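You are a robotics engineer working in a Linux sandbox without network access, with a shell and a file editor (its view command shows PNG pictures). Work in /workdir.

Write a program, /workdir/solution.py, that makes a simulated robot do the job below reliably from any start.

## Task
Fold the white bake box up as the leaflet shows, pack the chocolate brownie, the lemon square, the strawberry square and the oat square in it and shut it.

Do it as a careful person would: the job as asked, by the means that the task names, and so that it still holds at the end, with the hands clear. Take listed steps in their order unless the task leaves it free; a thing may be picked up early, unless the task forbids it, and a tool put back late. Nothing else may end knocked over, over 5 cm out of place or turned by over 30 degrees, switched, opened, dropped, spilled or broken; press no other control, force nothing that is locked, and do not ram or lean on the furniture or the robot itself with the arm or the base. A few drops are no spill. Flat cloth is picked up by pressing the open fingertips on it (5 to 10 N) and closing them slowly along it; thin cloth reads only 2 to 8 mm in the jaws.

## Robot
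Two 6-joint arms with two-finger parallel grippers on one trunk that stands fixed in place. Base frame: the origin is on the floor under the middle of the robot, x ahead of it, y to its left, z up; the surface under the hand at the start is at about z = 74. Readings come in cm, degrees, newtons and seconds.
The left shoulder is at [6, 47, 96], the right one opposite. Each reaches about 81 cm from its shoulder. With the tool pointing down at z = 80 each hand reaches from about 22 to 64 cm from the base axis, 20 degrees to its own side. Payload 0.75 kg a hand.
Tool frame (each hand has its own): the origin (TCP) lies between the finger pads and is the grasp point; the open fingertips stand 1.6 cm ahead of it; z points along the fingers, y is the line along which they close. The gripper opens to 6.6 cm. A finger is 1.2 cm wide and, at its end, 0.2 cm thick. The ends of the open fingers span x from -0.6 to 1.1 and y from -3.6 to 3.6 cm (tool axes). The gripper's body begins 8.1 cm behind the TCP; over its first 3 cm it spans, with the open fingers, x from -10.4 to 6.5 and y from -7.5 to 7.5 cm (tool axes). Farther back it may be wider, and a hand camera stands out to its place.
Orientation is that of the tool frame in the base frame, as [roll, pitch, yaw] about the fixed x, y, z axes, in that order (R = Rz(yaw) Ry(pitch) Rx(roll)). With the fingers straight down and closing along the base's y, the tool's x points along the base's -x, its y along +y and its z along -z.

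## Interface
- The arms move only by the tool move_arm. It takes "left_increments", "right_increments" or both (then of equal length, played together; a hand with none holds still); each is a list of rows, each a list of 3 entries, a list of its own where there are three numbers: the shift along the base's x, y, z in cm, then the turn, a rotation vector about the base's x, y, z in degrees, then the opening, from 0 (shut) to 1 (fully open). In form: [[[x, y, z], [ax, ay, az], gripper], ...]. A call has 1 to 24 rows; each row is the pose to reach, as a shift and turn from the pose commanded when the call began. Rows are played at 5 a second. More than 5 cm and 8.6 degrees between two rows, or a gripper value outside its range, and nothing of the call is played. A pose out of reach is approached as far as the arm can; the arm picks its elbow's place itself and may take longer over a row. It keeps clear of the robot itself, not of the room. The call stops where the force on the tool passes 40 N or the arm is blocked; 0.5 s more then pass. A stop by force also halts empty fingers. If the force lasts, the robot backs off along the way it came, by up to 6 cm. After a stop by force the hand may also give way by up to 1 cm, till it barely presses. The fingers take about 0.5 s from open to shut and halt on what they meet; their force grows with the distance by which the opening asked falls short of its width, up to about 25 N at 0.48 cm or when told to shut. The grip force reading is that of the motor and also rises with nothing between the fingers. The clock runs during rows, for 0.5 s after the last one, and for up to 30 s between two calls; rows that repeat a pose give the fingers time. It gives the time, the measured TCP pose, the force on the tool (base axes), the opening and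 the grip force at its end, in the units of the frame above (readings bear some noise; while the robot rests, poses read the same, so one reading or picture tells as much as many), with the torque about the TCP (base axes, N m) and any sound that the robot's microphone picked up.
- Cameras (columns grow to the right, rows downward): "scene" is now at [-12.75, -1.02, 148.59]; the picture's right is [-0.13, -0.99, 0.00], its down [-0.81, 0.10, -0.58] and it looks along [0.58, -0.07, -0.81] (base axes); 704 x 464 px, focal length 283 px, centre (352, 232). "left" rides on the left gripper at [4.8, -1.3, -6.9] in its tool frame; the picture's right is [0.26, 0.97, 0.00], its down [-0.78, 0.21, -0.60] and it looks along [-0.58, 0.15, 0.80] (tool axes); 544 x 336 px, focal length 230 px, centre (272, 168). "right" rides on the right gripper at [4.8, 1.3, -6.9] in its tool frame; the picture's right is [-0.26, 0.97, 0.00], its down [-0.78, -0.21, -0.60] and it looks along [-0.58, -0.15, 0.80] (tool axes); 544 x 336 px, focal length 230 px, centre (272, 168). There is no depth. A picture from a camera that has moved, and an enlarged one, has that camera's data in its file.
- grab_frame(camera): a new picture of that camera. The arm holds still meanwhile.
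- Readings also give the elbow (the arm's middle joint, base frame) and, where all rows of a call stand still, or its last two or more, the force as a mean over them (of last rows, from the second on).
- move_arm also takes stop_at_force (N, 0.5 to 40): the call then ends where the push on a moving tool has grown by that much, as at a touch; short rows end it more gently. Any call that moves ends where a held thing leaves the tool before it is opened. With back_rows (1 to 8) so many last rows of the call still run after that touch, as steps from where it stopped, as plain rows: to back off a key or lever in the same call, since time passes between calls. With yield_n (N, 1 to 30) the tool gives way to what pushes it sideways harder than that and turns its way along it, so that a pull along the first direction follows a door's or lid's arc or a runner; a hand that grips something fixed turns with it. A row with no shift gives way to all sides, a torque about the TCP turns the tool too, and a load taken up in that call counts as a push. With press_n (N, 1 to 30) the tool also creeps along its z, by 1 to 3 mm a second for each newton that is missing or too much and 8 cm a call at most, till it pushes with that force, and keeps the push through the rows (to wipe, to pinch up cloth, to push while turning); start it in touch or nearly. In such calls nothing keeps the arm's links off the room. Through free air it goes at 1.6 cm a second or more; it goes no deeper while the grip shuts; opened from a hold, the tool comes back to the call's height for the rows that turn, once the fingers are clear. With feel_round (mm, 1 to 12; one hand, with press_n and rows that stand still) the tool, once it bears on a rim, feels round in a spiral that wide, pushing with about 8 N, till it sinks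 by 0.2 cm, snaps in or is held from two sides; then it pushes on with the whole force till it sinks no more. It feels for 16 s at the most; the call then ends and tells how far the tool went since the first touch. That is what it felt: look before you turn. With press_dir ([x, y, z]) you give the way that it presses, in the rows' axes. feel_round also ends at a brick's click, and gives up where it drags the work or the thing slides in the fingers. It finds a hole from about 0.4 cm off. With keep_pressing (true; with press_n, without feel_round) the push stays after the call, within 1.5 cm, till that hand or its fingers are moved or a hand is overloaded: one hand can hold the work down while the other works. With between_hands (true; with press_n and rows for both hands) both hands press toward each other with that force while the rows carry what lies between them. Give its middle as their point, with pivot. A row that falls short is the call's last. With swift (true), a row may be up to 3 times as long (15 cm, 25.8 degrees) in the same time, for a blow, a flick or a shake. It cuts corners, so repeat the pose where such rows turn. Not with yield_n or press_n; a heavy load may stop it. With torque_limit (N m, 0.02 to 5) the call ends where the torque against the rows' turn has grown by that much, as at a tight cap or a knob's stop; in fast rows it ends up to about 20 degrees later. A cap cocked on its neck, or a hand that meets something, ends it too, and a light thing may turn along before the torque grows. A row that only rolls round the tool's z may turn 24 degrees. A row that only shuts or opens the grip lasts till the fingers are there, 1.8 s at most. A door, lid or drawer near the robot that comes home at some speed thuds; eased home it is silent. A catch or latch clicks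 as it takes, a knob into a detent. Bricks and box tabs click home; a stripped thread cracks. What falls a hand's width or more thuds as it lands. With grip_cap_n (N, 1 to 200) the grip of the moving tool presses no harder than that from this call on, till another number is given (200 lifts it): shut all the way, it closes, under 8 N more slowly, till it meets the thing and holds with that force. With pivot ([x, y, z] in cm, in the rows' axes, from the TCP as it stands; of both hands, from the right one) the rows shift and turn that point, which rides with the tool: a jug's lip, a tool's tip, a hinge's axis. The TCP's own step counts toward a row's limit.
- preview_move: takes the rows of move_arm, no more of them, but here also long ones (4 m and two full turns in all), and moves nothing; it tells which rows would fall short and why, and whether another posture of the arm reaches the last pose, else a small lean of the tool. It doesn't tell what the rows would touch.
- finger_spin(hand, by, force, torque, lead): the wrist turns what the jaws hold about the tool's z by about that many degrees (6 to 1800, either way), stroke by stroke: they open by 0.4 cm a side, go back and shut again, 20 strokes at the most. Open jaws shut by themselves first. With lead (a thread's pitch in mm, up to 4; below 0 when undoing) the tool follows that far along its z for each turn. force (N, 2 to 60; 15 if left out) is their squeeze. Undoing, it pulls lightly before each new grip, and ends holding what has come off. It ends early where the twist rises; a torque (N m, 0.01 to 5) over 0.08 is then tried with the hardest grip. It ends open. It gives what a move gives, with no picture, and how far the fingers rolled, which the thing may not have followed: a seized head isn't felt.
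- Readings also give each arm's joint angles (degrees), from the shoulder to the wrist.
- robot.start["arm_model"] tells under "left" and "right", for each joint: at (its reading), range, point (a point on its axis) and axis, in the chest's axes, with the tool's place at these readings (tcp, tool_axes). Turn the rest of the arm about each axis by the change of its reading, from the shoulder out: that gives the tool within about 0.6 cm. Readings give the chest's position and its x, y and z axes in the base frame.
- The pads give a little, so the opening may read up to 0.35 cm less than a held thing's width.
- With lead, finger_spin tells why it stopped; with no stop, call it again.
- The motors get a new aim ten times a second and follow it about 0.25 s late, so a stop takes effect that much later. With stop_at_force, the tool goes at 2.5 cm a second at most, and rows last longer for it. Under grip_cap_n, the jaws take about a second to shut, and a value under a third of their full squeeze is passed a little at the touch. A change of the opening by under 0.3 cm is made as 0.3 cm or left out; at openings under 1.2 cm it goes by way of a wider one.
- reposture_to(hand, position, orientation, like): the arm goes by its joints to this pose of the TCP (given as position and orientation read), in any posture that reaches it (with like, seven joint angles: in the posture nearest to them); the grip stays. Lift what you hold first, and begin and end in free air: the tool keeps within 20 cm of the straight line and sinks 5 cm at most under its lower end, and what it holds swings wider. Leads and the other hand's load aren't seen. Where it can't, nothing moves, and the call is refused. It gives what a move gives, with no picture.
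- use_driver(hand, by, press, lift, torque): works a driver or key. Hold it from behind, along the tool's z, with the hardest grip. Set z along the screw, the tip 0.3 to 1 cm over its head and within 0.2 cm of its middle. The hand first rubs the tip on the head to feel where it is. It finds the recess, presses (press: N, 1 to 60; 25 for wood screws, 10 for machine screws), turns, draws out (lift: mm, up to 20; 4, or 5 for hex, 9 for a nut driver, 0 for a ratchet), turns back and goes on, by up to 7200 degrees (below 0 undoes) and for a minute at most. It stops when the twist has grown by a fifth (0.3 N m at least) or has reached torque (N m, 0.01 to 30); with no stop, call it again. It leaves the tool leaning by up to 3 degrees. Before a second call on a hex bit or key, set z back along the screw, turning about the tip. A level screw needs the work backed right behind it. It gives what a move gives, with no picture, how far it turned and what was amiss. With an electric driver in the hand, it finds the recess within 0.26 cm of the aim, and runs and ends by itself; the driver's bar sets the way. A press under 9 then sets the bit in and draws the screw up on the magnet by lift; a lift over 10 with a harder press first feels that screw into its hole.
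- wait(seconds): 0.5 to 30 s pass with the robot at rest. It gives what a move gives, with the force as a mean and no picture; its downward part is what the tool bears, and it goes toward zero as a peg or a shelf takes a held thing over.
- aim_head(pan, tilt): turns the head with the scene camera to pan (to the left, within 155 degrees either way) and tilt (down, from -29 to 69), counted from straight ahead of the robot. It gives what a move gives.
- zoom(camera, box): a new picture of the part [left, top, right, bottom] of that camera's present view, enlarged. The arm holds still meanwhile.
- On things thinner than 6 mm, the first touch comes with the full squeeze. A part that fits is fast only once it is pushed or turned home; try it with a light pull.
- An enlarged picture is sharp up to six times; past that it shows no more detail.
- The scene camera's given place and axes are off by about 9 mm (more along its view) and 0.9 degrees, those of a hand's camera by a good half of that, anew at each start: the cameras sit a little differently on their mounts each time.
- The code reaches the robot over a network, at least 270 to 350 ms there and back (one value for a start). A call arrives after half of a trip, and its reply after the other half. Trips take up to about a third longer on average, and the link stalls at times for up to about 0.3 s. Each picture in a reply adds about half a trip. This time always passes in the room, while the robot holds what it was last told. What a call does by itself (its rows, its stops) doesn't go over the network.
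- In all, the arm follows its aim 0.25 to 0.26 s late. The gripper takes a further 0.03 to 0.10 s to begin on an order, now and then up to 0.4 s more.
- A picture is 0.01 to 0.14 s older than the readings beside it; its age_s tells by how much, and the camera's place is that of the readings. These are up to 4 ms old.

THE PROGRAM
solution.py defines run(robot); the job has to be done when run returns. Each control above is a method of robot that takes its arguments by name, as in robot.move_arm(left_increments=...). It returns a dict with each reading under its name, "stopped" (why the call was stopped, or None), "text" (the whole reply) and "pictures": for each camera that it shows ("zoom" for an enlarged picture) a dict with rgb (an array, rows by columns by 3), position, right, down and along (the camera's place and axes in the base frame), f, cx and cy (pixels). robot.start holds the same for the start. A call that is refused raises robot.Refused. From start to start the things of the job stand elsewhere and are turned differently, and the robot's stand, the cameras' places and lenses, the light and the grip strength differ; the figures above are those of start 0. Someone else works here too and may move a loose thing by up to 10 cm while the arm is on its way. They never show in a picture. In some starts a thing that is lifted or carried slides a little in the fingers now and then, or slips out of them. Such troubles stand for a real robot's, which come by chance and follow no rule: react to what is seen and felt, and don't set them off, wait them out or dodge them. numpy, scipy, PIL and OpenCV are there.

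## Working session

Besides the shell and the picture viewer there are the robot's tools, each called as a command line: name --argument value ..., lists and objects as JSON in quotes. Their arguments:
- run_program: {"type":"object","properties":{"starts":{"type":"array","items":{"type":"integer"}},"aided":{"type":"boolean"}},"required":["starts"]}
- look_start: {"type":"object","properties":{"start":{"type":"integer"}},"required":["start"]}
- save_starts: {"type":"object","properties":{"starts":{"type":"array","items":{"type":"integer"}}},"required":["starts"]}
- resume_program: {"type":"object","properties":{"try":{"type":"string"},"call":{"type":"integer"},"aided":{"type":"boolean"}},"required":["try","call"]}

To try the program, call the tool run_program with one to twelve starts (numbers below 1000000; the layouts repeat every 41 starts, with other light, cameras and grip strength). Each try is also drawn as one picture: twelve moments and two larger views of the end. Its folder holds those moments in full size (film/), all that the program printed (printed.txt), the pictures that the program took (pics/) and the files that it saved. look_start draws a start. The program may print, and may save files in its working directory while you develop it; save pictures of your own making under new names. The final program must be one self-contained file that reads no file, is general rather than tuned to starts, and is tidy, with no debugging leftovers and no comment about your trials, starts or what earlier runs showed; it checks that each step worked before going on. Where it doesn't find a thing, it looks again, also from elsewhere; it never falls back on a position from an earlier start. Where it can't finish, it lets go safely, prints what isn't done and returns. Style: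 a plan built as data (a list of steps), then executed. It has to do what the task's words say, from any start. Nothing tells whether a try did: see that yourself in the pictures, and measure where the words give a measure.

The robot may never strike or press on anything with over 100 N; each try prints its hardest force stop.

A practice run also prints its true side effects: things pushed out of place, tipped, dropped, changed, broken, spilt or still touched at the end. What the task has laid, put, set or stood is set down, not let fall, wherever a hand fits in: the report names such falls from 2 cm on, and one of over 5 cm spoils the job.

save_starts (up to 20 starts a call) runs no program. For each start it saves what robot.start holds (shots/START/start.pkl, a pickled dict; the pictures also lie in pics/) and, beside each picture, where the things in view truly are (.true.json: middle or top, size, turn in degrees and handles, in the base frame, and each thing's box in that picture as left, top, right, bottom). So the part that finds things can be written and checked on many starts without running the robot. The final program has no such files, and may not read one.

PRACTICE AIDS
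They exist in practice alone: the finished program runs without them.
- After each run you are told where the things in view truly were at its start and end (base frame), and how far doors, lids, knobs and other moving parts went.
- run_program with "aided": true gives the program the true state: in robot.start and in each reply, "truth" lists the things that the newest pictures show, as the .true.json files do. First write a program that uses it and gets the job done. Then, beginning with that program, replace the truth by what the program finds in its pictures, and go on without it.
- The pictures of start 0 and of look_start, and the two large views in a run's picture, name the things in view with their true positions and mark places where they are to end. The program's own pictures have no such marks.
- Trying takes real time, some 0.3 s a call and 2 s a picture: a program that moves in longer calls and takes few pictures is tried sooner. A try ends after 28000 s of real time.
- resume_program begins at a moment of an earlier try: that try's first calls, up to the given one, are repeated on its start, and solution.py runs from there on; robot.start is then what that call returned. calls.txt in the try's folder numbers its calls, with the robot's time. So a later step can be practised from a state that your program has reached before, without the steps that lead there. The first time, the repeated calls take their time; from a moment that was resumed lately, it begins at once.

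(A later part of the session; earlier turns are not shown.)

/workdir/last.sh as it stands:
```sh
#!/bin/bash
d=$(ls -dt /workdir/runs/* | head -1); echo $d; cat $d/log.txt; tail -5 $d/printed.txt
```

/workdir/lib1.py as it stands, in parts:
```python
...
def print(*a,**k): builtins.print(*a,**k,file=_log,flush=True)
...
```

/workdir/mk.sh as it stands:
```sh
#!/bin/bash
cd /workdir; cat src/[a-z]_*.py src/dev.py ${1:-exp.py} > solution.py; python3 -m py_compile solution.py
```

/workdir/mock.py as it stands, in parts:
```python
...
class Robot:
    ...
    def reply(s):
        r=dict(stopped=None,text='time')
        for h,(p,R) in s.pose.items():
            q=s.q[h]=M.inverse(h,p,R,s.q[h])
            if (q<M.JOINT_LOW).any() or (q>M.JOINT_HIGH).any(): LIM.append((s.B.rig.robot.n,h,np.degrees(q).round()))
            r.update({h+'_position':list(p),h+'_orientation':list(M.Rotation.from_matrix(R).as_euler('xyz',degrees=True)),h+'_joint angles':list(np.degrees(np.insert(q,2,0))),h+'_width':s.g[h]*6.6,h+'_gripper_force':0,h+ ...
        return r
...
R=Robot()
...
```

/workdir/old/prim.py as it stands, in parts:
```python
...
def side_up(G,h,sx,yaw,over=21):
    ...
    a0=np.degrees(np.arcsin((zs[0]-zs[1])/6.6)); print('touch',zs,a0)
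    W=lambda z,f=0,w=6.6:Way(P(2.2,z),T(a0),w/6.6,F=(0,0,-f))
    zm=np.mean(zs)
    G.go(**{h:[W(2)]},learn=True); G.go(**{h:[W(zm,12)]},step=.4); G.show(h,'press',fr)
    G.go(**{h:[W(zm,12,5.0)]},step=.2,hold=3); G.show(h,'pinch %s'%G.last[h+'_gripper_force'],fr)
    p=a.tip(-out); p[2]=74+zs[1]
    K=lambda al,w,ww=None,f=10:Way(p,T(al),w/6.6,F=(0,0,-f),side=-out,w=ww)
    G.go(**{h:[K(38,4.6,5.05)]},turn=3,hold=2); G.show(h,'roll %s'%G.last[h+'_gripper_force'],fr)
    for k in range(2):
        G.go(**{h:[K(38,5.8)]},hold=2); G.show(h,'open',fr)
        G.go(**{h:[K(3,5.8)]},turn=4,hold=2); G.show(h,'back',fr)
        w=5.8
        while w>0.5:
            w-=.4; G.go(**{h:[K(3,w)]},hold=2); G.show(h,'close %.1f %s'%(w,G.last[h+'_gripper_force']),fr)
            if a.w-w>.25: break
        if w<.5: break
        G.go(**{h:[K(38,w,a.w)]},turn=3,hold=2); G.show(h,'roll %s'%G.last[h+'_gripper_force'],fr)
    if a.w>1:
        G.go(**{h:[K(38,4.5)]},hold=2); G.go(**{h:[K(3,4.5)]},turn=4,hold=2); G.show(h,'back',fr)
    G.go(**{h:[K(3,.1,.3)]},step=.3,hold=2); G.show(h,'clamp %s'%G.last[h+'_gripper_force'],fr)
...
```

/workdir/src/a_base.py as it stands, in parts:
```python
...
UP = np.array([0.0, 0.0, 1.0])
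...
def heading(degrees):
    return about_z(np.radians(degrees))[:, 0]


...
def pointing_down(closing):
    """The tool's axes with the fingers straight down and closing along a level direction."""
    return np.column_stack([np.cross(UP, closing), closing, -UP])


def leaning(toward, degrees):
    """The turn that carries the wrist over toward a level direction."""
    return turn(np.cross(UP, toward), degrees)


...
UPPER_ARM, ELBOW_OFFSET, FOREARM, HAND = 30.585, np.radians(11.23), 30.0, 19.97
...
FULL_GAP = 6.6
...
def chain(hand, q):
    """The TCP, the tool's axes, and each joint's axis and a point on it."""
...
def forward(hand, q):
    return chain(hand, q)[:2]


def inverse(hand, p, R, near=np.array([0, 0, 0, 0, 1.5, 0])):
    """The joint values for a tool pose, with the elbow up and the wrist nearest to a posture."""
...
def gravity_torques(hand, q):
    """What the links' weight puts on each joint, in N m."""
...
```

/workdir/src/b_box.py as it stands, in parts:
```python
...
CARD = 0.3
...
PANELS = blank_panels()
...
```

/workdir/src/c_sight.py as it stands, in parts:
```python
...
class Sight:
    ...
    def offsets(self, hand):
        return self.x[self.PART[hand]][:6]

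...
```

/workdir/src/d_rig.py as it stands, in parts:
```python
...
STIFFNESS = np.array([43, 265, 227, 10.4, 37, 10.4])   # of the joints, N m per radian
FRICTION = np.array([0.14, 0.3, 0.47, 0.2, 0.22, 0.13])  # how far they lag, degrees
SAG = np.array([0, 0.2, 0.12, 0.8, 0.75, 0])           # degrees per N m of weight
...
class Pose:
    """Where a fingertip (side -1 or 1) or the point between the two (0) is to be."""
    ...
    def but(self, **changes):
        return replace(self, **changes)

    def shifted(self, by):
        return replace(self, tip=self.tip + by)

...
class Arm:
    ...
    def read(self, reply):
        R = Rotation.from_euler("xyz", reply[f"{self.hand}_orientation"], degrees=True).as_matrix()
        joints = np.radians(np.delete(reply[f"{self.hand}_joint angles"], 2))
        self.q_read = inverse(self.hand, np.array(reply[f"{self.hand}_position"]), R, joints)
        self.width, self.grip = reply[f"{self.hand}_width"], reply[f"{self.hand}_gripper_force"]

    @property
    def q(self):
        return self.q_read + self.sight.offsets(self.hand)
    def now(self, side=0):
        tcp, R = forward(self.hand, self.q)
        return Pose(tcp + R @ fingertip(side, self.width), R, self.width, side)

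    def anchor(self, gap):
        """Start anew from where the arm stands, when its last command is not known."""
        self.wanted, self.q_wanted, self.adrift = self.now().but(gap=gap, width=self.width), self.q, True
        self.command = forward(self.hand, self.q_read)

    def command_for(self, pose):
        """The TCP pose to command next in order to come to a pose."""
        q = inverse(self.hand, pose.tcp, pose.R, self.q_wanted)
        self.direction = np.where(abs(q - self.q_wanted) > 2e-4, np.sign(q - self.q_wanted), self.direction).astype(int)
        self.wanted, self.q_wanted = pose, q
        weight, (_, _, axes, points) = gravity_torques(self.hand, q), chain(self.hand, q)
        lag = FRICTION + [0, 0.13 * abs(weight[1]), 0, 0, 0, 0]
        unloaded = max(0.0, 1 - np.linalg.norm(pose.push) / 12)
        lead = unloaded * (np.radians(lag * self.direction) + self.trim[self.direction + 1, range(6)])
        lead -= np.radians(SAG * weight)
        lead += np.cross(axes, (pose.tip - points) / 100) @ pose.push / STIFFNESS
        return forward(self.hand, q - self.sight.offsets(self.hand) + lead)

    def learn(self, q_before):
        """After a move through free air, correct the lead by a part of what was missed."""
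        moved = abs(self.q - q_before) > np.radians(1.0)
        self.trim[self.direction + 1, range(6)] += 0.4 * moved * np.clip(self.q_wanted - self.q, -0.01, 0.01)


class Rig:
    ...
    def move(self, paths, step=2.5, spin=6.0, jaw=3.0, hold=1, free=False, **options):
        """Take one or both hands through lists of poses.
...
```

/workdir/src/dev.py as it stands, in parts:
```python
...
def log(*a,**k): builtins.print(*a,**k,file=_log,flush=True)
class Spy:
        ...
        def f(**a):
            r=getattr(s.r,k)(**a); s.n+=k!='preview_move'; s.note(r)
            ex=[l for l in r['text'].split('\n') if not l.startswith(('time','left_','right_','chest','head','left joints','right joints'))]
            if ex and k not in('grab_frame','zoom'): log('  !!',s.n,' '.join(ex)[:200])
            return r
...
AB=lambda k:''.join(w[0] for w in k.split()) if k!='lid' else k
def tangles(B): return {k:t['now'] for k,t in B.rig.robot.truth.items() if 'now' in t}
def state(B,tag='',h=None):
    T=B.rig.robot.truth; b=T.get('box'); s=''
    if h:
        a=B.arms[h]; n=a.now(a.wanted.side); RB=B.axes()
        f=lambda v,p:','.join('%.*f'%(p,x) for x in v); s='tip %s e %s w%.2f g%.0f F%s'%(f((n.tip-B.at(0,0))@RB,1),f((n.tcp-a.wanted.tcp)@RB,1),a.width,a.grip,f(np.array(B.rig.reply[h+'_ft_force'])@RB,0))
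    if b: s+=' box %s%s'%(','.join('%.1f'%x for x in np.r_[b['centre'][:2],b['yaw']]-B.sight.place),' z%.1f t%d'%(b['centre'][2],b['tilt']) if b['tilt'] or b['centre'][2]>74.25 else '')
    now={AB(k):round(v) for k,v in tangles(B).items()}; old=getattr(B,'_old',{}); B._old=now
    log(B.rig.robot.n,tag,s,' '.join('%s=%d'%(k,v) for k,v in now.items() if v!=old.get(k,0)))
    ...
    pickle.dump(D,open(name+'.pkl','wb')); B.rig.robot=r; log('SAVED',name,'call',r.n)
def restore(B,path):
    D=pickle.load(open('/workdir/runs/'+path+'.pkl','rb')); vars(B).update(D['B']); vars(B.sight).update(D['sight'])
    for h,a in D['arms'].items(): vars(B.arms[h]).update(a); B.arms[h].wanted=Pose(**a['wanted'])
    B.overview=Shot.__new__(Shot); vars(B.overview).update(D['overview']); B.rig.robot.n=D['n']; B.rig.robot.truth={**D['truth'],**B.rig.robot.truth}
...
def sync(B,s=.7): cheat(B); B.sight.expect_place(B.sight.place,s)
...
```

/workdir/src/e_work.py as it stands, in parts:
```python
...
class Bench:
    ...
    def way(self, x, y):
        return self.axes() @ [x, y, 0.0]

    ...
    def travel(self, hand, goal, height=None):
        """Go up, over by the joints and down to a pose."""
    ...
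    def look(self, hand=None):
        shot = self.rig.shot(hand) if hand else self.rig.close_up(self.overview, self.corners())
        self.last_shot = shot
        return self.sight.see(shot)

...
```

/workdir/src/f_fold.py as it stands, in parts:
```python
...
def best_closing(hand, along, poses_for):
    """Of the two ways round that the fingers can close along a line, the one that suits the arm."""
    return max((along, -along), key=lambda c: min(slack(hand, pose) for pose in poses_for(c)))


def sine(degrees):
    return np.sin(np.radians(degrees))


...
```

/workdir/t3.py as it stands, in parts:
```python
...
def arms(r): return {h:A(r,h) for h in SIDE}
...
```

View /workdir/start0/pics/000_scene.png

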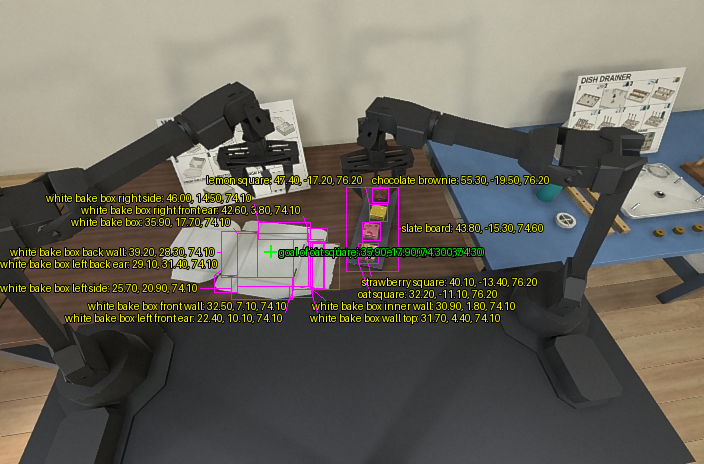

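```bash
cd /workdir; ls pics | head -20; ls runs/001*/pics runs/002*/pics 2>/dev/null | head -40; ls runs/030*; ls old
```

```text
runs/002_start1/pics:
000_left.json
000_left.png
000_right.json
000_right.png
000_scene.json
000_scene.png
003_scene.json
003_scene.png
004_zoom.json
004_zoom.png
005_zoom.json
005_zoom.png
006_zoom.json
006_zoom.png
007_zoom.json
007_zoom.png
008_zoom.json
008_zoom.png
009_zoom.json
009_zoom.png
calls.txt
film
film.png
log.txt
pics
printed.txt
solution.py
fitf.py
fitf2.py
lib0.py
ov.py
prim.py
```

View /workdir/runs/002_start1/pics/004_zoom.png

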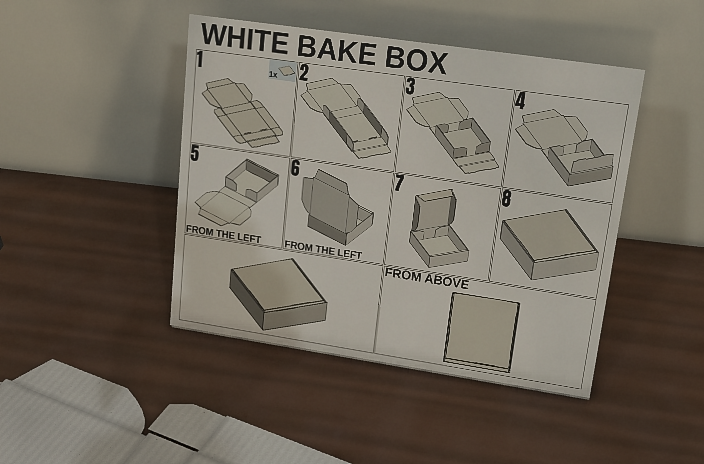

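```bash
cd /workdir
cat > exp.py <<'EOF'
def trial(B,h,name,lean1,cap,rolls,press=26,side=.3,drift=1.0):
    arm=B.arms[h]; length=PANELS[name].length; P=PANELS[name]; inset=1.3 if length>4.5 else 1.9
    def geo(): return B.at(*P.crease[:2],CARD),B.way(*P.out[:2])
    middle,out=geo()
    def pose(c,a): return Pose(middle-out*inset+UP*(.2*sine(max(a,0))),leaning(-out,a)@pointing_down(c),FULL_GAP,-int(np.sign(c@out)))
    c=best_closing(h,out,lambda c:[pose(c,0),pose(c,30)])
    if np.linalg.norm(arm.wanted.tip-middle)>8: B.travel(h,pose(c,0).shifted(UP*7))
    sync(B,.5); ok=B.look(h); middle,out=geo(); c=out*np.sign(c@out); st=pose(c,lean1)
    B.move(h,st.shifted(UP*1.5),st.shifted(UP*.1),st.but(push=-press*UP),step=.9,hold=2)
    miss=(arm.now(st.side).tip-st.tip)*[1,1,0]; w=length+inset-miss@out
    at=lambda a,w:pose(c,a).shifted(miss-out*drift*(a-lean1)/42).but(push=-press*(UP+side*out),gap=0,width=w)
    def zs():
        z=arm.now(-st.side).tip[2]-74; a=tangles(B).get(name,0); F=np.array(B.rig.reply[h+'_ft_force'])
        return '%.0f(%.2f w%.2f x%.1f F%.0f,%.0f)'%(a,.3+length*sine(a)-z,arm.width,(arm.now(st.side).tip-st.tip-miss)@out,F@out,F[2])
    m=['d%.2f'%(w-length)]
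    with suppress(Trouble):
        B.move(h,at(lean1,w),jaw=.3,hold=4,grip_cap_n=cap); m+=[zs()]; w=arm.width
        for a in rolls:
            B.move(h,at(a,w-.35*(a/42)**2),spin=5,hold=0); m+=[zs()]
            if arm.width<w-1: break
    log(B.rig.robot.n,AB(name),(cap,press,side,drift),' '.join(m))
    n=arm.now(st.side); B.move(h,n.but(gap=0,width=arm.width,push=-6*UP),n.but(gap=min(6.6,arm.width+.6)).shifted(UP*.5),n.but(gap=6.6).shifted(UP*3),pose(c,0).shifted(UP*7),jaw=.5)
    state(B,'up')
def main(B):
    restore(B,'017_start8/cal'); h='left'
    trial(B,h,'right side',-3.2,12,(8,16,26,42))
    for n in('right lid wing','lid flap','left lid wing','left side'): trial(B,h,n,-3.2,12,(16,42))
EOF
./mk.sh; python3 mock.py 8 2>&1 | tail -3
```

```text
mock ok; limit rows 0 [] []
```

resume_program --try "017_start8" --call 60 --aided true

```text
start 8: the program ran to its end; ended at 269 s after 36 calls; force stops 1, the hardest at 46 N; side effects: none; picture: runs/031_start8/film.png
truly, at the start (base frame, cm): white bake box middle [40.4, 20.9, 74.1], turned -14.0 degrees; chocolate brownie middle [62.3, -30.2, 76.2], turned 37.0 degrees; white bake box inside top [40.4, 21.1, 74.3], turned -14.0 degrees; lemon square middle [57.0, -23.9, 76.2], turned 30.0 degrees; strawberry square middle [53.0, -16.6, 76.2], turned 36.0 degrees; oat square middle [47.8, -10.3, 76.2], turned 32.0 degrees; white bake box front wall middle [37.8, 10.1, 74.1], turned to -0.0 degrees (shut 90.0, open 0.0); white bake box wall top middle [37.1, 7.4, 74.1], turned to -0.0 degrees (shut 90.0, open 0.0); white bake box left front ear middle [27.4, 12.5, 74.1], turned to -0.0 degrees (shut 90.0, open 0.0); white bake box inner wall middle [36.5, 4.7, 74.1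], turned to 0.0 degrees (shut 90.0, open 0.0); white bake box left side middle [30.1, 23.4, 74.1], turned to 0.0 degrees (shut 90.0, open 0.0); white bake box right front ear middle [48.1, 7.5, 74.1], turned to -0.0 degrees (shut 90.0, open 0.0); slate board middle [55.0, -20.2, 74.6], turned 34.0 degrees; white bake box right side middle [50.7, 18.4, 74.1], turned to 0.0 degrees (shut 90.0, open 0.0); white bake box back wall middle [43.0, 31.7, 74.1], turned to -0.0 degrees (shut 90.0, open 0.0); white bake box left back ear middle [32.7, 34.2, 74.1], turned to 0.0 degrees (shut 90.0, open 0.0)
truly, at the end (base frame, cm): white bake box middle [39.0, 13.3, 74.2], turned -6.0 degrees; chocolate brownie middle [62.3, -30.2, 76.2], turned 37.0 degrees; white bake box inside top [39.0, 13.5, 74.3], turned -6.0 degrees; lemon square middle [57.0, -23.9, 76.2], turned 30.0 degrees; strawberry square middle [53.0, -16.6, 76.2], turned 36.0 degrees; oat square middle [47.8, -10.3, 76.2], turned 32.0 degrees; white bake box left back ear middle [29.5, 25.4, 74.2], turned to 0.0 degrees (shut 90.0, open 0.0); white bake box left side middle [28.5, 14.3, 74.2], turned to -0.0 degrees (shut 90.0, open 0.0); white bake box back wall middle [40.1, 24.4, 74.2], turned to -0.0 degrees (shut 90.0, open 0.0); white bake box left lid wing middle [31.6, 36.2, 74.2], turned to 0.1 degrees (shut 90.0, open 0.0); white bake box lid middle [41.1, 34.9, 74.2], turned to 0.0 degrees (shut 90.0, open 0.0); white bake box right back ear middle [50.6, 23.3, 74.3], turned to 0.0 degrees (shut 90.0, open 0.0); white bake box left front ear middle [27.4, 3.1, 74.2], turned to 0.0 degrees (shut 90.0, open 0.0); white bake box right side middle [49.6, 12.3, 74.3], turned to 4.2 degrees (shut 90.0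, open 0.0); white bake box front wall middle [37.9, 2.2, 74.2], turned to -0.0 degrees (shut 90.0, open 0.0); white bake box right lid wing middle [50.7, 34.3, 74.2], turned to 0.3 degrees (shut 90.0, open 0.0)
truly, parts that move: white bake box front wall turns from 90 (shut) to 0 (open) degrees: -0 at the start, -0 to 0.2 on the way, -0 at the end; white bake box wall top turns from 90 (shut) to 0 (open) degrees: -0 at the start, -0 to -0 on the way, 0 at the end; white bake box left front ear turns from 90 (shut) to 0 (open) degrees: -0 at the start, -0 to -0 on the way, 0 at the end; white bake box inner wall turns from 90 (shut) to 0 (open) degrees: 0 at the start, 0 to 0 on the way, 0 at the end; white bake box left side turns from 90 (shut) to 0 (open) degrees: 0 at the start, -0.1 to 0 on the way, -0 at the end; white bake box right front ear turns from 90 (shut) to 0 (open) degrees: -0 at the start, -0 to -0 on the way, 0 at the end; white bake box right side turns from 90 (shut) to 0 (open) degrees: 0 at the start, 0 to 14.6 on the way, 4.2 at the end; white bake box back wall turns from 90 (shut) to 0 (open) degrees: -0 at the start, -0 to 0.1 on the way, -0 at the end
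```

```bash
cd /workdir; ./last.sh | cut -c1-250 | head -30
```

```text
/workdir/runs/031_start8
68 rs (12, 26, 0.3, 1.0) d1.12 -0(0.26 w5.35 x0.1 F14,19) 7(0.20 w4.65 x-1.3 F15,24) 15(0.18 w4.65 x-1.7 F14,25) 5(-0.21 w1.50 x-1.9 F-8,29)
69 up  box -3.0,-0.0,2.0 rs=4
75 rlw (12, 26, 0.3, 1.0) d1.73 -0(0.21 w5.49 x0.2 F15,18) -0(-0.64 w2.80 x-0.6 F5,27)
76 up  box -3.7,0.3,3.0 
82 lf (12, 26, 0.3, 1.0) d1.64 0(0.26 w4.58 x-1.1 F11,20) 15(0.27 w4.20 x-3.7 F12,27) 3(-0.58 w1.36 x-5.5 F-1,21)
84 up  box -2.8,-7.1,8.0 lf=3
89 llw (12, 26, 0.3, 1.0) d1.49 0(0.27 w5.98 x0.1 F11,23) 0(-0.90 w3.81 x-0.6 F4,13)
90 up  box -1.3,-7.8,8.0 
  !! 95 stops so far: 1, the hardest at 46 N stopped in row 6 (left hand): the force on the tool passed its limit at 46 N (the readings are from after the stop); the commanded pose is now the measured one
95 ls (12, 26, 0.3, 1.0) d1.20
  !! 96 stops so far: 1, the hardest at 46 N
96 up  box -0.9,-7.7,8.0 
```

```bash
cd /workdir; cat > exp.py <<'EOF'
def trial(B,h,name,lean1,cap,roll,press=20,pn=20):
    arm=B.arms[h]; length=PANELS[name].length; P=PANELS[name]; inset=1.3 if length>4.5 else 1.9
    def geo(): return B.at(*P.crease[:2],CARD),B.way(*P.out[:2])
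    middle,out=geo()
    def pose(c,a): return Pose(middle-out*inset+UP*(.2*sine(max(a,0))),leaning(-out,a)@pointing_down(c),FULL_GAP,-int(np.sign(c@out)))
    c=best_closing(h,out,lambda c:[pose(c,0),pose(c,30)])
    B.travel(h,pose(c,0).shifted(UP*7))
    sync(B,.5); ok=B.look(h); middle,out=geo(); c=out*np.sign(c@out); st=pose(c,lean1)
    B.move(h,st.shifted(UP*1.5),st.shifted(UP*.1),st.but(push=-press*UP),step=.9,hold=2)
    miss=(arm.now(st.side).tip-st.tip)*[1,1,0]; w=length+inset-miss@out
    at=lambda a,w,gap=0:pose(c,a).shifted(miss).but(push=-press*UP,gap=gap,width=w)
    def zs():
        z=arm.now(-st.side).tip[2]-74; a=tangles(B).get(name,0); F=np.array(B.rig.reply[h+'_ft_force'])
        return '%.0f(%.2f w%.2f x%.1f F%.0f,%.0f)'%(a,.3+length*sine(a)-z,arm.width,(arm.now(st.side).tip-st.tip-miss)@out,F@out,F[2])
    m=['d%.2f'%(w-length),zs()]
    with suppress(Trouble):
        B.move(h,*[at(lean1,6.6,6.6)]*5,*[at(lean1,w)]*6,at(roll,w-.35*(roll/42)**2),spin=4.6,hold=1,grip_cap_n=cap,press_n=pn,press_dir=[0,0,-1])
    m+=[zs()]
    log(B.rig.robot.n,AB(name),(cap,press,pn),' '.join(m))
    arm.anchor(0)
    n=arm.now(st.side); B.move(h,n.but(gap=min(6.6,arm.width+.6)).shifted(UP*.5),n.but(gap=6.6).shifted(UP*3),pose(c,0).shifted(UP*7),jaw=.5)
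    state(B,'up')
def main(B):
    restore(B,'017_start8/cal'); h='left'
    for n in('right side','right lid wing','lid flap','left lid wing','left side'): trial(B,h,n,-3.0,11,40,20,20)
EOF
./mk.sh; python3 mock.py 8 2>&1 | tail -3
```

```text
mock ok; limit rows 13 [(73, 'left', array([   3.,   21.,  119.,  205.,   -6., -119.]))] [73, 74, 75, 76]
```

resume_program --try "017_start8" --call 60 --aided true

```text
start 8: the program ran to its end; ended at 210 s after 14 calls; force stops 0; side effects: none; picture: runs/032_start8/film.png
truly, at the start (base frame, cm): white bake box middle [40.4, 20.9, 74.1], turned -14.0 degrees; chocolate brownie middle [62.3, -30.2, 76.2], turned 37.0 degrees; white bake box inside top [40.4, 21.1, 74.3], turned -14.0 degrees; lemon square middle [57.0, -23.9, 76.2], turned 30.0 degrees; strawberry square middle [53.0, -16.6, 76.2], turned 36.0 degrees; oat square middle [47.8, -10.3, 76.2], turned 32.0 degrees; white bake box front wall middle [37.8, 10.1, 74.1], turned to -0.0 degrees (shut 90.0, open 0.0); white bake box wall top middle [37.1, 7.4, 74.1], turned to -0.0 degrees (shut 90.0, open 0.0); white bake box left front ear middle [27.4, 12.5, 74.1], turned to -0.0 degrees (shut 90.0, open 0.0); white bake box inner wall middle [36.5, 4.7, 74.1], turned to 0.0 degrees (shut 90.0, open 0.0); white bake box left side middle [30.1, 23.4, 74.1], turned to 0.0 degrees (shut 90.0, open 0.0); white bake box right front ear middle [48.1, 7.5, 74.1], turned to -0.0 degrees (shut 90.0, open 0.0); slate board middle [55.0, -20.2, 74.6], turned 34.0 degrees; white bake box right side middle [50.7, 18.4, 74.1], turned to 0.0 degrees (shut 90.0, open 0.0); white bake box back wall middle [43.0, 31.7, 74.1], turned to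 -0.0 degrees (shut 90.0, open 0.0); white bake box left back ear middle [32.7, 34.2, 74.1], turned to 0.0 degrees (shut 90.0, open 0.0)
truly, at the end (base frame, cm): white bake box middle [40.0, 21.1, 74.2], turned -13.0 degrees; chocolate brownie middle [62.3, -30.2, 76.2], turned 37.0 degrees; white bake box inside top [40.0, 21.3, 74.3], turned -13.0 degrees; lemon square middle [57.0, -23.9, 76.2], turned 30.0 degrees; strawberry square middle [53.0, -16.6, 76.2], turned 36.0 degrees; oat square middle [47.8, -10.3, 76.2], turned 32.0 degrees; white bake box right lid wing middle [54.4, 40.4, 74.4], turned to 7.3 degrees (shut 90.0, open 0.0); white bake box lid middle [45.0, 42.2, 74.1], turned to 0.0 degrees (shut 90.0, open 0.0); white bake box lid flap middle [47.3, 52.1, 74.2], turned to 0.1 degrees (shut 90.0, open 0.0); white bake box right back ear middle [52.9, 29.4, 74.2], turned to 0.0 degrees (shut 90.0, open 0.0); white bake box back wall middle [42.6, 31.9, 74.2], turned to -0.0 degrees (shut 90.0, open 0.0); white bake box left lid wing middle [35.7, 44.8, 74.2], turned to 0.0 degrees (shut 90.0, open 0.0); box leaflet middle [72.0, 30.2, 87.3], turned -98.0 degrees; white bake box left back ear middle [32.2, 34.3, 74.2], turned to 0.0 degrees (shut 90.0, open 0.0); white bake box right side middle [50.3, 18.7, 74.2], turned to 1.5 degrees (shut 90.0, open 0.0); white bake box left side middle [29.7, 23.5, 74.2], turned to 0.0 degrees (shut 90.0, open 0.0)
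truly, parts that move: white bake box front wall turns from 90 (shut) to 0 (open) degrees: -0 at the start, -0 to 0.1 on the way, 0.1 at the end; white bake box wall top turns from 90 (shut) to 0 (open) degrees: -0 at the start, -0 to -0 on the way, 0 at the end; white bake box left front ear turns from 90 (shut) to 0 (open) degrees: -0 at the start, -0 to -0 on the way, 0 at the end; white bake box inner wall turns from 90 (shut) to 0 (open) degrees: 0 at the start, 0 to 0 on the way, 0 at the end; white bake box left side turns from 90 (shut) to 0 (open) degrees: 0 at the start, 0 to 0 on the way, 0 at the end; white bake box right front ear turns from 90 (shut) to 0 (open) degrees: -0 at the start, -0 to -0 on the way, 0 at the end; white bake box right side turns from 90 (shut) to 0 (open) degrees: 0 at the start, 0 to 1.5 on the way, 1.5 at the end; white bake box back wall turns from 90 (shut) to 0 (open) degrees: -0 at the start, -0 to -0 on the way, -0 at the end
```

```bash
cd /workdir; ./last.sh | cut -c1-250 | head -30
```

```text
/workdir/runs/032_start8
65 rs (11, 20, 20) d1.18 -0(0.24 w6.44 x0.0 F-3,19) 2(-0.74 w1.05 x0.6 F-3,7)
66 up  box 0.5,-0.0,1.0 rs=2
73 rlw (11, 20, 20) d1.81 0(0.25 w6.44 x0.0 F-7,21) 7(-0.99 w2.27 x-0.3 F-4,13)
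  !! 74 left hand out of reach, approached as far as the arm can: row 11 (row 11: the arm can't take that pose from this posture; short by 1.2 cm and 6.0 degrees)
Traceback (most recent call last): | File "solution.py", line 979, in run | File "solution.py", line 1008, in main | File "solution.py", line 1004, in trial | File "solution.py", line 737, in move | File "solution.py", line 653, in move | File "solut
74 crash  box 0.1,0.1,0.5 rlw=7
```

```bash
cd /workdir; cat > exp.py <<'EOF'
def trial(B,h,name,lean1,cap,rolls,press=30,inset=None):
    arm=B.arms[h]; length=PANELS[name].length; P=PANELS[name]; inset=inset or (1.3 if length>4.5 else 1.9)
    def geo(): return B.at(*P.crease[:2],CARD),B.way(*P.out[:2])
    middle,out=geo()
    def pose(c,a): return Pose(middle-out*inset+UP*(.2*sine(max(a,0))),leaning(-out,a)@pointing_down(c),FULL_GAP,-int(np.sign(c@out)))
    c=best_closing(h,out,lambda c:[pose(c,a) for a in(0,15,30,42)])
    B.travel(h,pose(c,0).shifted(UP*7))
    sync(B,.5); ok=B.look(h); middle,out=geo(); c=out*np.sign(c@out); st=pose(c,lean1)
    B.move(h,st.shifted(UP*1.5),st.shifted(UP*.1),st.but(push=-press*UP),step=.9,hold=2)
    miss=(arm.now(st.side).tip-st.tip)*[1,1,0]; w=length+inset-miss@out
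    at=lambda a,w:pose(c,a).shifted(miss).but(push=-press*UP,gap=0,width=w)
    def zs():
        n=arm.now(-st.side); z=n.tip[2]-74; a=tangles(B).get(name,0); F=np.array(B.rig.reply[h+'_ft_force']); i=arm.now(st.side).tip
        return '\n   a%.1f roll%.1f ov%.2f w%.2f g%.0f x%.2f z%.2f F%.0f,%.0f'%(a,np.degrees(np.arcsin(n.R[:,2]@out)),.3+length*sine(a)-z,arm.width,arm.grip,(i-st.tip-miss)@out,i[2]-74,F@out,F[2])
    m=['d%.2f'%(w-length),zs()]
    with suppress(Trouble):
        B.move(h,at(lean1,w),jaw=.3,hold=4,grip_cap_n=cap); m+=[zs()]; w=arm.width
        for a in rolls:
            B.move(h,at(a,w-.35*(a/42)**2),spin=5,hold=0); m+=[zs()]
            if arm.width<w-1.2: break
    log(B.rig.robot.n,AB(name),(cap,press),' '.join(m))
    n=arm.now(st.side); B.move(h,n.but(gap=0,width=arm.width,push=-6*UP),n.but(gap=min(6.6,arm.width+.6)).shifted(UP*.5),n.but(gap=6.6).shifted(UP*3),pose(c,0).shifted(UP*7),jaw=.5)
    state(B,'up')
def main(B):
    restore(B,'017_start8/cal'); h='left'
    for n in('right side','lid flap'): trial(B,h,n,-3.0,10,(2,6,10,13,16,19,22,26,30,36),32)
EOF
./mk.sh; python3 mock.py 8 2>&1 | tail -3
```

```text
mock ok; limit rows 0 [] []
```

resume_program --try "017_start8" --call 60 --aided true

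```text
start 8: the program ran to its end; ended at 209 s after 19 calls; force stops 0; side effects: none; picture: runs/033_start8/film.png
truly, at the start (base frame, cm): white bake box middle [40.4, 20.9, 74.1], turned -14.0 degrees; chocolate brownie middle [62.3, -30.2, 76.2], turned 37.0 degrees; white bake box inside top [40.4, 21.1, 74.3], turned -14.0 degrees; lemon square middle [57.0, -23.9, 76.2], turned 30.0 degrees; strawberry square middle [53.0, -16.6, 76.2], turned 36.0 degrees; oat square middle [47.8, -10.3, 76.2], turned 32.0 degrees; white bake box front wall middle [37.8, 10.1, 74.1], turned to -0.0 degrees (shut 90.0, open 0.0); white bake box wall top middle [37.1, 7.4, 74.1], turned to -0.0 degrees (shut 90.0, open 0.0); white bake box left front ear middle [27.4, 12.5, 74.1], turned to -0.0 degrees (shut 90.0, open 0.0); white bake box inner wall middle [36.5, 4.7, 74.1], turned to 0.0 degrees (shut 90.0, open 0.0); white bake box left side middle [30.1, 23.4, 74.1], turned to 0.0 degrees (shut 90.0, open 0.0); white bake box right front ear middle [48.1, 7.5, 74.1], turned to -0.0 degrees (shut 90.0, open 0.0); slate board middle [55.0, -20.2, 74.6], turned 34.0 degrees; white bake box right side middle [50.7, 18.4, 74.1], turned to 0.0 degrees (shut 90.0, open 0.0); white bake box back wall middle [43.0, 31.7, 74.1], turned to -0.0 degrees (shut 90.0, open 0.0); white bake box left back ear middle [32.7, 34.2, 74.1], turned to 0.0 degrees (shut 90.0, open 0.0)
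truly, at the end (base frame, cm): white bake box middle [40.1, 21.0, 74.2], turned -13.0 degrees; chocolate brownie middle [62.3, -30.2, 76.2], turned 37.0 degrees; white bake box inside top [40.1, 21.2, 74.3], turned -13.0 degrees; lemon square middle [57.0, -23.9, 76.2], turned 30.0 degrees; strawberry square middle [53.0, -16.6, 76.2], turned 36.0 degrees; oat square middle [47.8, -10.3, 76.2], turned 32.0 degrees; white bake box lid flap middle [47.2, 52.0, 74.2], turned to 0.1 degrees (shut 90.0, open 0.0); white bake box lid middle [45.0, 42.2, 74.1], turned to 0.0 degrees (shut 90.0, open 0.0); white bake box right lid wing middle [54.4, 40.3, 74.2], turned to 0.1 degrees (shut 90.0, open 0.0); white bake box left lid wing middle [35.7, 44.6, 74.2], turned to 0.1 degrees (shut 90.0, open 0.0); white bake box back wall middle [42.6, 31.8, 74.2], turned to -0.0 degrees (shut 90.0, open 0.0); white bake box right back ear middle [52.9, 29.4, 74.3], turned to 0.0 degrees (shut 90.0, open 0.0); white bake box left back ear middle [32.2, 34.2, 74.2], turned to 0.0 degrees (shut 90.0, open 0.0); box leaflet middle [72.0, 30.2, 87.3], turned -98.0 degrees; white bake box right side middle [50.4, 18.6, 74.3], turned to 4.6 degrees (shut 90.0, open 0.0); white bake box left side middle [29.7, 23.4, 74.2], turned to 0.0 degrees (shut 90.0, open 0.0)
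truly, parts that move: white bake box front wall turns from 90 (shut) to 0 (open) degrees: -0 at the start, -0 to -0 on the way, 0 at the end; white bake box wall top turns from 90 (shut) to 0 (open) degrees: -0 at the start, -0 to -0 on the way, -0 at the end; white bake box left front ear turns from 90 (shut) to 0 (open) degrees: -0 at the start, -0 to -0 on the way, 0 at the end; white bake box inner wall turns from 90 (shut) to 0 (open) degrees: 0 at the start, 0 to 0 on the way, -0 at the end; white bake box left side turns from 90 (shut) to 0 (open) degrees: 0 at the start, 0 to 0 on the way, 0 at the end; white bake box right front ear turns from 90 (shut) to 0 (open) degrees: -0 at the start, -0 to -0 on the way, -0 at the end; white bake box right side turns from 90 (shut) to 0 (open) degrees: 0 at the start, 0 to 21.1 on the way, 4.6 at the end; white bake box back wall turns from 90 (shut) to 0 (open) degrees: -0 at the start, -0.1 to -0 on the way, -0 at the end
```

```bash
cd /workdir; ./last.sh | cut -c1-250 | head -40
```

```text
/workdir/runs/033_start8
71 rs (10, 32) d1.09 
   a0.0 roll-1.7 ov0.18 w6.61 g0 x0.00 z0.32 F1,29 
   a0.2 roll-2.1 ov0.25 w5.92 g9 x0.01 z0.29 F-1,32 
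   a5.6 roll2.2 ov0.22 w5.88 g8 x0.02 z0.33 F4,30 
   a10.5 roll6.2 ov0.23 w5.84 g9 x0.03 z0.32 F6,29 
   a15.0 roll10.1 ov0.18 w5.81 g9 x0.00 z0.36 F12,26 
   a17.9 roll12.5 ov0.20 w5.77 g10 x-0.05 z0.35 F14,24 
   a21.1 roll15.2 ov0.18 w5.74 g9 x-0.10 z0.35 F14,25 
   a4.6 roll16.8 ov-0.73 w3.67 g0 x-0.12 z0.36 F-5,34
72 up  box 0.2,-0.1,1.0 rs=5
78 lf (10, 32) d1.55 
   a0.1 roll-0.7 ov0.10 w6.61 g1 x0.00 z0.29 F-3,28 
   a0.3 roll-1.0 ov0.13 w5.63 g9 x0.03 z0.29 F-5,30 
   a0.1 roll2.6 ov-0.20 w4.62 g4 x0.05 z0.29 F-9,29 
   a0.1 roll5.3 ov-0.34 w3.71 g3 x0.09 z0.30 F-7,28
79 up  box 0.4,0.2,0.0 
```

```bash
cd /workdir
python3 - <<'EOF'
import re
s=open('/workdir/src/d_rig.py').read()
s=s.replace('''        self.width, self.grip = reply[f"{self.hand}_width"], reply[f"{self.hand}_gripper_force"]
''','''        self.width, self.grip = reply[f"{self.hand}_width"], reply[f"{self.hand}_gripper_force"]
        moment = np.cross(R[:, 2] * HAND / 100, reply[f"{self.hand}_ft_force"]) + reply[f"{self.hand}_torque"]
        self.side_force = np.cross(moment, R[:, 2]) * 100 / (HAND + 1.6)  # from the wrist, which has little friction
''')
open('/workdir/src/d_rig.py','w').write(s)
s=open('/workdir/exp.py').read()
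s=s.replace("F%.0f,%.0f'%","F%.0f,%.0f s%.1f'%").replace("F@out,F[2])","F@out,F[2],arm.side_force@n.R[:,1]*np.sign(c@out))")
s=s.replace("    miss=(arm","""    for k in range(2):
        got=np.degrees(np.arcsin(arm.now().R[:,2]@out))
        if got>-2.5: lean1-=(got+2.8)*1.3; B.move(h,pose(c,lean1).but(push=-press*UP),hold=1)
    miss=(arm""")
s=s.replace("grip_cap_n=cap)","grip_cap_n=12)").replace("spin=5,hold=0)","spin=5,hold=0,grip_cap_n=cap)")
s=s.replace("for n in('right side','lid flap'): trial(B,h,n,-3.0,10,(2,6,10,13,16,19,22,26,30,36),32)","for n in('right side','lid flap','right lid wing'): trial(B,h,n,-3.0,5,(3,10,16,22,28,36),30)")
open('/workdir/exp.py','w').write(s)
EOF
grep -n "torque" mock.py | head -3; ./mk.sh; python3 mock.py 8 2>&1 | tail -3
```

```text
    moment = np.cross(R[:, 2] * HAND / 100, reply[f"{self.hand}_ft_force"]) + reply[f"{self.hand}_torque"]
                                                                              ~~~~~^^^^^^^^^^^^^^^^^^^^^^^
KeyError: 'left_torque'
```

resume_program --try "017_start8" --call 60 --aided true

```text
start 8: the program ran to its end; ended at 246 s after 32 calls; force stops 0; side effects: none; picture: runs/034_start8/film.png
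truly, at the start (base frame, cm): white bake box middle [40.4, 20.9, 74.1], turned -14.0 degrees; chocolate brownie middle [62.3, -30.2, 76.2], turned 37.0 degrees; white bake box inside top [40.4, 21.1, 74.3], turned -14.0 degrees; lemon square middle [57.0, -23.9, 76.2], turned 30.0 degrees; strawberry square middle [53.0, -16.6, 76.2], turned 36.0 degrees; oat square middle [47.8, -10.3, 76.2], turned 32.0 degrees; white bake box front wall middle [37.8, 10.1, 74.1], turned to -0.0 degrees (shut 90.0, open 0.0); white bake box wall top middle [37.1, 7.4, 74.1], turned to -0.0 degrees (shut 90.0, open 0.0); white bake box left front ear middle [27.4, 12.5, 74.1], turned to -0.0 degrees (shut 90.0, open 0.0); white bake box inner wall middle [36.5, 4.7, 74.1], turned to 0.0 degrees (shut 90.0, open 0.0); white bake box left side middle [30.1, 23.4, 74.1], turned to 0.0 degrees (shut 90.0, open 0.0); white bake box right front ear middle [48.1, 7.5, 74.1], turned to -0.0 degrees (shut 90.0, open 0.0); slate board middle [55.0, -20.2, 74.6], turned 34.0 degrees; white bake box right side middle [50.7, 18.4, 74.1], turned to 0.0 degrees (shut 90.0, open 0.0); white bake box back wall middle [43.0, 31.7, 74.1], turned to -0.0 degrees (shut 90.0, open 0.0); white bake box left back ear middle [32.7, 34.2, 74.1], turned to 0.0 degrees (shut 90.0, open 0.0)
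truly, at the end (base frame, cm): white bake box middle [39.5, 21.4, 74.2], turned -13.0 degrees; chocolate brownie middle [62.3, -30.2, 76.2], turned 37.0 degrees; white bake box inside top [39.5, 21.6, 74.3], turned -13.0 degrees; lemon square middle [57.0, -23.9, 76.2], turned 30.0 degrees; strawberry square middle [53.0, -16.6, 76.2], turned 36.0 degrees; oat square middle [47.8, -10.3, 76.2], turned 32.0 degrees; white bake box right lid wing middle [53.8, 40.8, 74.5], turned to 11.6 degrees (shut 90.0, open 0.0); white bake box lid middle [44.4, 42.6, 74.1], turned to 0.0 degrees (shut 90.0, open 0.0); white bake box lid flap middle [46.7, 52.5, 74.2], turned to 0.1 degrees (shut 90.0, open 0.0); white bake box right back ear middle [52.3, 29.8, 74.2], turned to 0.1 degrees (shut 90.0, open 0.0); white bake box back wall middle [42.0, 32.3, 74.2], turned to -0.0 degrees (shut 90.0, open 0.0); white bake box left lid wing middle [35.1, 45.1, 74.2], turned to 0.1 degrees (shut 90.0, open 0.0); box leaflet middle [72.0, 30.2, 87.3], turned -98.0 degrees; white bake box left back ear middle [31.7, 34.6, 74.2], turned to 0.0 degrees (shut 90.0, open 0.0); white bake box right side middle [49.8, 19.0, 74.2], turned to 0.1 degrees (shut 90.0, open 0.0); white bake box left side middle [29.2, 23.8, 74.2], turned to 0.0 degrees (shut 90.0, open 0.0)
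truly, parts that move: white bake box front wall turns from 90 (shut) to 0 (open) degrees: -0 at the start, -0 to 0.1 on the way, 0 at the end; white bake box wall top turns from 90 (shut) to 0 (open) degrees: -0 at the start, -0 to -0 on the way, -0 at the end; white bake box left front ear turns from 90 (shut) to 0 (open) degrees: -0 at the start, -0 to -0 on the way, 0 at the end; white bake box inner wall turns from 90 (shut) to 0 (open) degrees: 0 at the start, 0 to 0 on the way, -0 at the end; white bake box left side turns from 90 (shut) to 0 (open) degrees: 0 at the start, 0 to 0 on the way, 0 at the end; white bake box right front ear turns from 90 (shut) to 0 (open) degrees: -0 at the start, -0 to -0 on the way, 0 at the end; white bake box right side turns from 90 (shut) to 0 (open) degrees: 0 at the start, 0 to 14.2 on the way, 0.1 at the end; white bake box back wall turns from 90 (shut) to 0 (open) degrees: -0 at the start, -0.1 to -0 on the way, -0 at the end
```

```bash
cd /workdir; ./last.sh | cut -c1-250 | head -40
```

```text
/workdir/runs/034_start8
70 rs (5, 30) d1.02 
   a0.0 roll-2.7 ov0.27 w6.47 g0 x0.00 z0.33 F-13,25 s-9.1 
   a-0.0 roll-2.7 ov0.27 w5.53 g10 x0.70 z0.29 F0,27 s-2.1 
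   a7.7 roll4.0 ov0.22 w5.49 g6 x0.51 z0.35 F12,20 s9.9 
   a14.2 roll9.9 ov0.20 w5.42 g4 x0.20 z0.36 F14,22 s13.1 
   a0.0 roll13.1 ov-0.50 w1.99 g2 x0.29 z0.35 F-8,28 s-2.8
71 up  box 0.4,-0.1,2.0 
79 lf (5, 30) d1.58 
   a0.1 roll-2.7 ov0.31 w6.58 g0 x0.00 z0.31 F-8,22 s-10.0 
   a0.1 roll-3.0 ov0.34 w5.84 g10 x0.49 z0.27 F-4,27 s-6.7 
   a9.6 roll4.2 ov0.25 w5.77 g7 x0.47 z0.32 F4,24 s1.0 
   a0.1 roll9.2 ov-0.63 w3.85 g0 x0.48 z0.32 F-2,20 s-1.4
80 up  box 0.1,0.7,-0.2 
90 rlw (5, 30) d2.00 
   a0.1 roll-2.7 ov0.28 w6.37 g0 x0.00 z0.33 F-16,25 s-12.5 
   a0.3 roll-2.4 ov0.27 w5.77 g10 x0.35 z0.30 F1,29 s-4.6 
   a9.3 roll3.9 ov0.22 w5.74 g7 x0.31 z0.35 F11,20 s8.5 
   a17.9 roll10.0 ov0.19 w5.71 g5 x0.02 z0.36 F13,21 s12.0 
   a24.7 roll15.1 ov0.17 w5.63 g2 x-0.18 z0.36 F13,22 s14.1 
   a32.8 roll20.8 ov0.15 w5.53 g3 x-0.32 z0.37 F12,23 s15.7 
   a11.6 roll24.2 ov0.70 w0.00 g17 x0.51 z0.42 F-3,14 s2.8
92 up  box 0.0,-0.1,-1.0 rlw=12
```

```bash
cd /workdir; python3 - <<'EOF'
s=open('/workdir/src/d_rig.py').read()
old=s[s.index("        q = inverse(self.hand, pose.tcp, pose.R, self.q_wanted)"):s.index("    def learn")]
new='''        q = inverse(self.hand, pose.tcp, pose.R, self.q_wanted)
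        weight, (_, _, axes, points) = gravity_torques(self.hand, q), chain(self.hand, q)
        load = np.cross(axes, (pose.tip - points) / 100) @ pose.push
        change = q - self.q_wanted + 0.3 * (load - self.load) / STIFFNESS
        self.direction = np.where(abs(change) > 2e-4, np.sign(change), self.direction).astype(int)
        self.wanted, self.q_wanted, self.load = pose, q, load
        lag = FRICTION + [0, 0.13 * abs(weight[1] - load[1]), 0, 0, 0, 0]
        lead = np.radians(lag * self.direction - SAG * weight) + self.trim[self.direction + 1, range(6)]
        return forward(self.hand, q - self.sight.offsets(self.hand) + lead + load / STIFFNESS)

'''
s=s.replace(old,new).replace("        self.command = forward(self.hand, self.q_read)\n","        self.command, self.load = forward(self.hand, self.q_read), np.zeros(6)\n")
open('/workdir/src/d_rig.py','w').write(s)
s=open('/workdir/exp.py').read()
s=s.replace("(3,10,16,22,28,36),30)","(3,10,16,22,28,36),18)")
open('/workdir/exp.py','w').write(s)
EOF
grep -n "ft_force" mock.py; sed -n 30,44p src/a_base.py >/dev/null; python3 - <<'EOF'
import sys; sys.path.insert(0,'/workdir')
exec(open('/workdir/src/a_base.py').read())
q=inverse('left',np.array([50,18,76.]),pointing_down(heading(0))); print(np.degrees(q),gravity_torques('left',q)); _,_,ax,pt=chain('left',q); print(np.cross(ax,(np.array([50,18,74.])-pt)/100)@(-18*UP))
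EOF
```

```text
22:            r.update({h+'_position':list(p),h+'_orientation':list(M.Rotation.from_matrix(R).as_euler('xyz',degrees=True)),h+'_joint angles':list(np.degrees(np.insert(q,2,0))),h+'_width':s.g[h]*6.6,h+'_gripper_force':0,h+'_ft_force':[0,0,0]})
[ 33.38851358  49.55115967  70.36059185   0.          60.08824848
 -56.61148642] [ 0.00000000e+00  8.20976504e+00  2.97775450e+00 -1.78617121e-17
  0.00000000e+00  0.00000000e+00]
[0.00000000e+00 9.48550473e+00 4.68069024e+00 1.47261409e-16
 1.41981132e-15 3.08329316e-32]
```

```bash
cd /workdir; sed -i "s/h+'_ft_force':\[0,0,0\]/h+'_ft_force':[0,0,0],h+'_torque':[0,0,0]/" mock.py
python3 - <<'EOF'
s=open('/workdir/src/dev.py').read()
s=s.replace("def restore(B,path):\n","def jt(B,h):\n    a=B.arms[h]; tcp,R,ax,pt=chain(h,a.q_read); r=B.rig.reply\n    return -(np.cross(ax,(tcp-pt)/100)@r[h+'_ft_force']+ax@r[h+'_torque'])\ndef restore(B,path):\n")
s=s.replace("vars(B.arms[h]).update(a); B.arms[h].wanted","vars(B.arms[h]).update(a); B.arms[h].wanted")
open('/workdir/src/dev.py','w').write(s)
s=open('/workdir/exp.py').read()
s=s.replace("        return '\\n","        REC.append((arm.q,jt(B,h),arm.direction,arm.q_wanted,i,arm.load)); pickle.dump(REC,open('rec.pkl','wb'))\n        return '\\n").replace("def trial","REC=[]\ndef trial")
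open('/workdir/exp.py','w').write(s)
EOF
./mk.sh; python3 mock.py 8 2>&1 | tail -3
```

```text
mock ok; limit rows 0 [] []
```

resume_program --try "017_start8" --call 60 --aided true

```text
start 8: the program ran to its end; ended at 231 s after 27 calls; force stops 0; side effects: none; picture: runs/035_start8/film.png
truly, at the start (base frame, cm): white bake box middle [40.4, 20.9, 74.1], turned -14.0 degrees; chocolate brownie middle [62.3, -30.2, 76.2], turned 37.0 degrees; white bake box inside top [40.4, 21.1, 74.3], turned -14.0 degrees; lemon square middle [57.0, -23.9, 76.2], turned 30.0 degrees; strawberry square middle [53.0, -16.6, 76.2], turned 36.0 degrees; oat square middle [47.8, -10.3, 76.2], turned 32.0 degrees; white bake box front wall middle [37.8, 10.1, 74.1], turned to -0.0 degrees (shut 90.0, open 0.0); white bake box wall top middle [37.1, 7.4, 74.1], turned to -0.0 degrees (shut 90.0, open 0.0); white bake box left front ear middle [27.4, 12.5, 74.1], turned to -0.0 degrees (shut 90.0, open 0.0); white bake box inner wall middle [36.5, 4.7, 74.1], turned to 0.0 degrees (shut 90.0, open 0.0); white bake box left side middle [30.1, 23.4, 74.1], turned to 0.0 degrees (shut 90.0, open 0.0); white bake box right front ear middle [48.1, 7.5, 74.1], turned to -0.0 degrees (shut 90.0, open 0.0); slate board middle [55.0, -20.2, 74.6], turned 34.0 degrees; white bake box right side middle [50.7, 18.4, 74.1], turned to 0.0 degrees (shut 90.0, open 0.0); white bake box back wall middle [43.0, 31.7, 74.1], turned to -0.0 degrees (shut 90.0, open 0.0); white bake box left back ear middle [32.7, 34.2, 74.1], turned to 0.0 degrees (shut 90.0, open 0.0)
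truly, at the end (base frame, cm): white bake box middle [39.8, 21.5, 74.2], turned -13.0 degrees; chocolate brownie middle [62.3, -30.2, 76.2], turned 37.0 degrees; white bake box inside top [39.8, 21.7, 74.3], turned -13.0 degrees; lemon square middle [57.0, -23.9, 76.2], turned 30.0 degrees; strawberry square middle [53.0, -16.6, 76.2], turned 36.0 degrees; oat square middle [47.8, -10.3, 76.2], turned 32.0 degrees; white bake box right lid wing middle [54.1, 40.8, 74.2], turned to 0.1 degrees (shut 90.0, open 0.0); white bake box lid middle [44.7, 42.7, 74.1], turned to 0.0 degrees (shut 90.0, open 0.0); white bake box right back ear middle [52.6, 29.9, 74.2], turned to 0.0 degrees (shut 90.0, open 0.0); white bake box lid flap middle [47.0, 52.6, 74.2], turned to 0.1 degrees (shut 90.0, open 0.0); white bake box back wall middle [42.3, 32.4, 74.2], turned to -0.0 degrees (shut 90.0, open 0.0); box leaflet middle [72.0, 30.2, 87.3], turned -98.0 degrees; white bake box left lid wing middle [35.4, 45.2, 74.2], turned to 0.0 degrees (shut 90.0, open 0.0); white bake box right side middle [50.1, 19.1, 74.2], turned to 1.1 degrees (shut 90.0, open 0.0); white bake box left back ear middle [32.0, 34.7, 74.2], turned to 0.0 degrees (shut 90.0, open 0.0); white bake box left side middle [29.4, 23.9, 74.2], turned to 0.0 degrees (shut 90.0, open 0.0)
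truly, parts that move: white bake box front wall turns from 90 (shut) to 0 (open) degrees: -0 at the start, -0 to -0 on the way, 0 at the end; white bake box wall top turns from 90 (shut) to 0 (open) degrees: -0 at the start, -0 to -0 on the way, -0 at the end; white bake box left front ear turns from 90 (shut) to 0 (open) degrees: -0 at the start, -0 to -0 on the way, 0 at the end; white bake box inner wall turns from 90 (shut) to 0 (open) degrees: 0 at the start, 0 to 0 on the way, -0 at the end; white bake box left side turns from 90 (shut) to 0 (open) degrees: 0 at the start, 0 to 0 on the way, 0 at the end; white bake box right front ear turns from 90 (shut) to 0 (open) degrees: -0 at the start, -0 to -0 on the way, 0 at the end; white bake box right side turns from 90 (shut) to 0 (open) degrees: 0 at the start, 0 to 1.1 on the way, 1.1 at the end; white bake box back wall turns from 90 (shut) to 0 (open) degrees: -0 at the start, -0.1 to -0 on the way, -0 at the end
```

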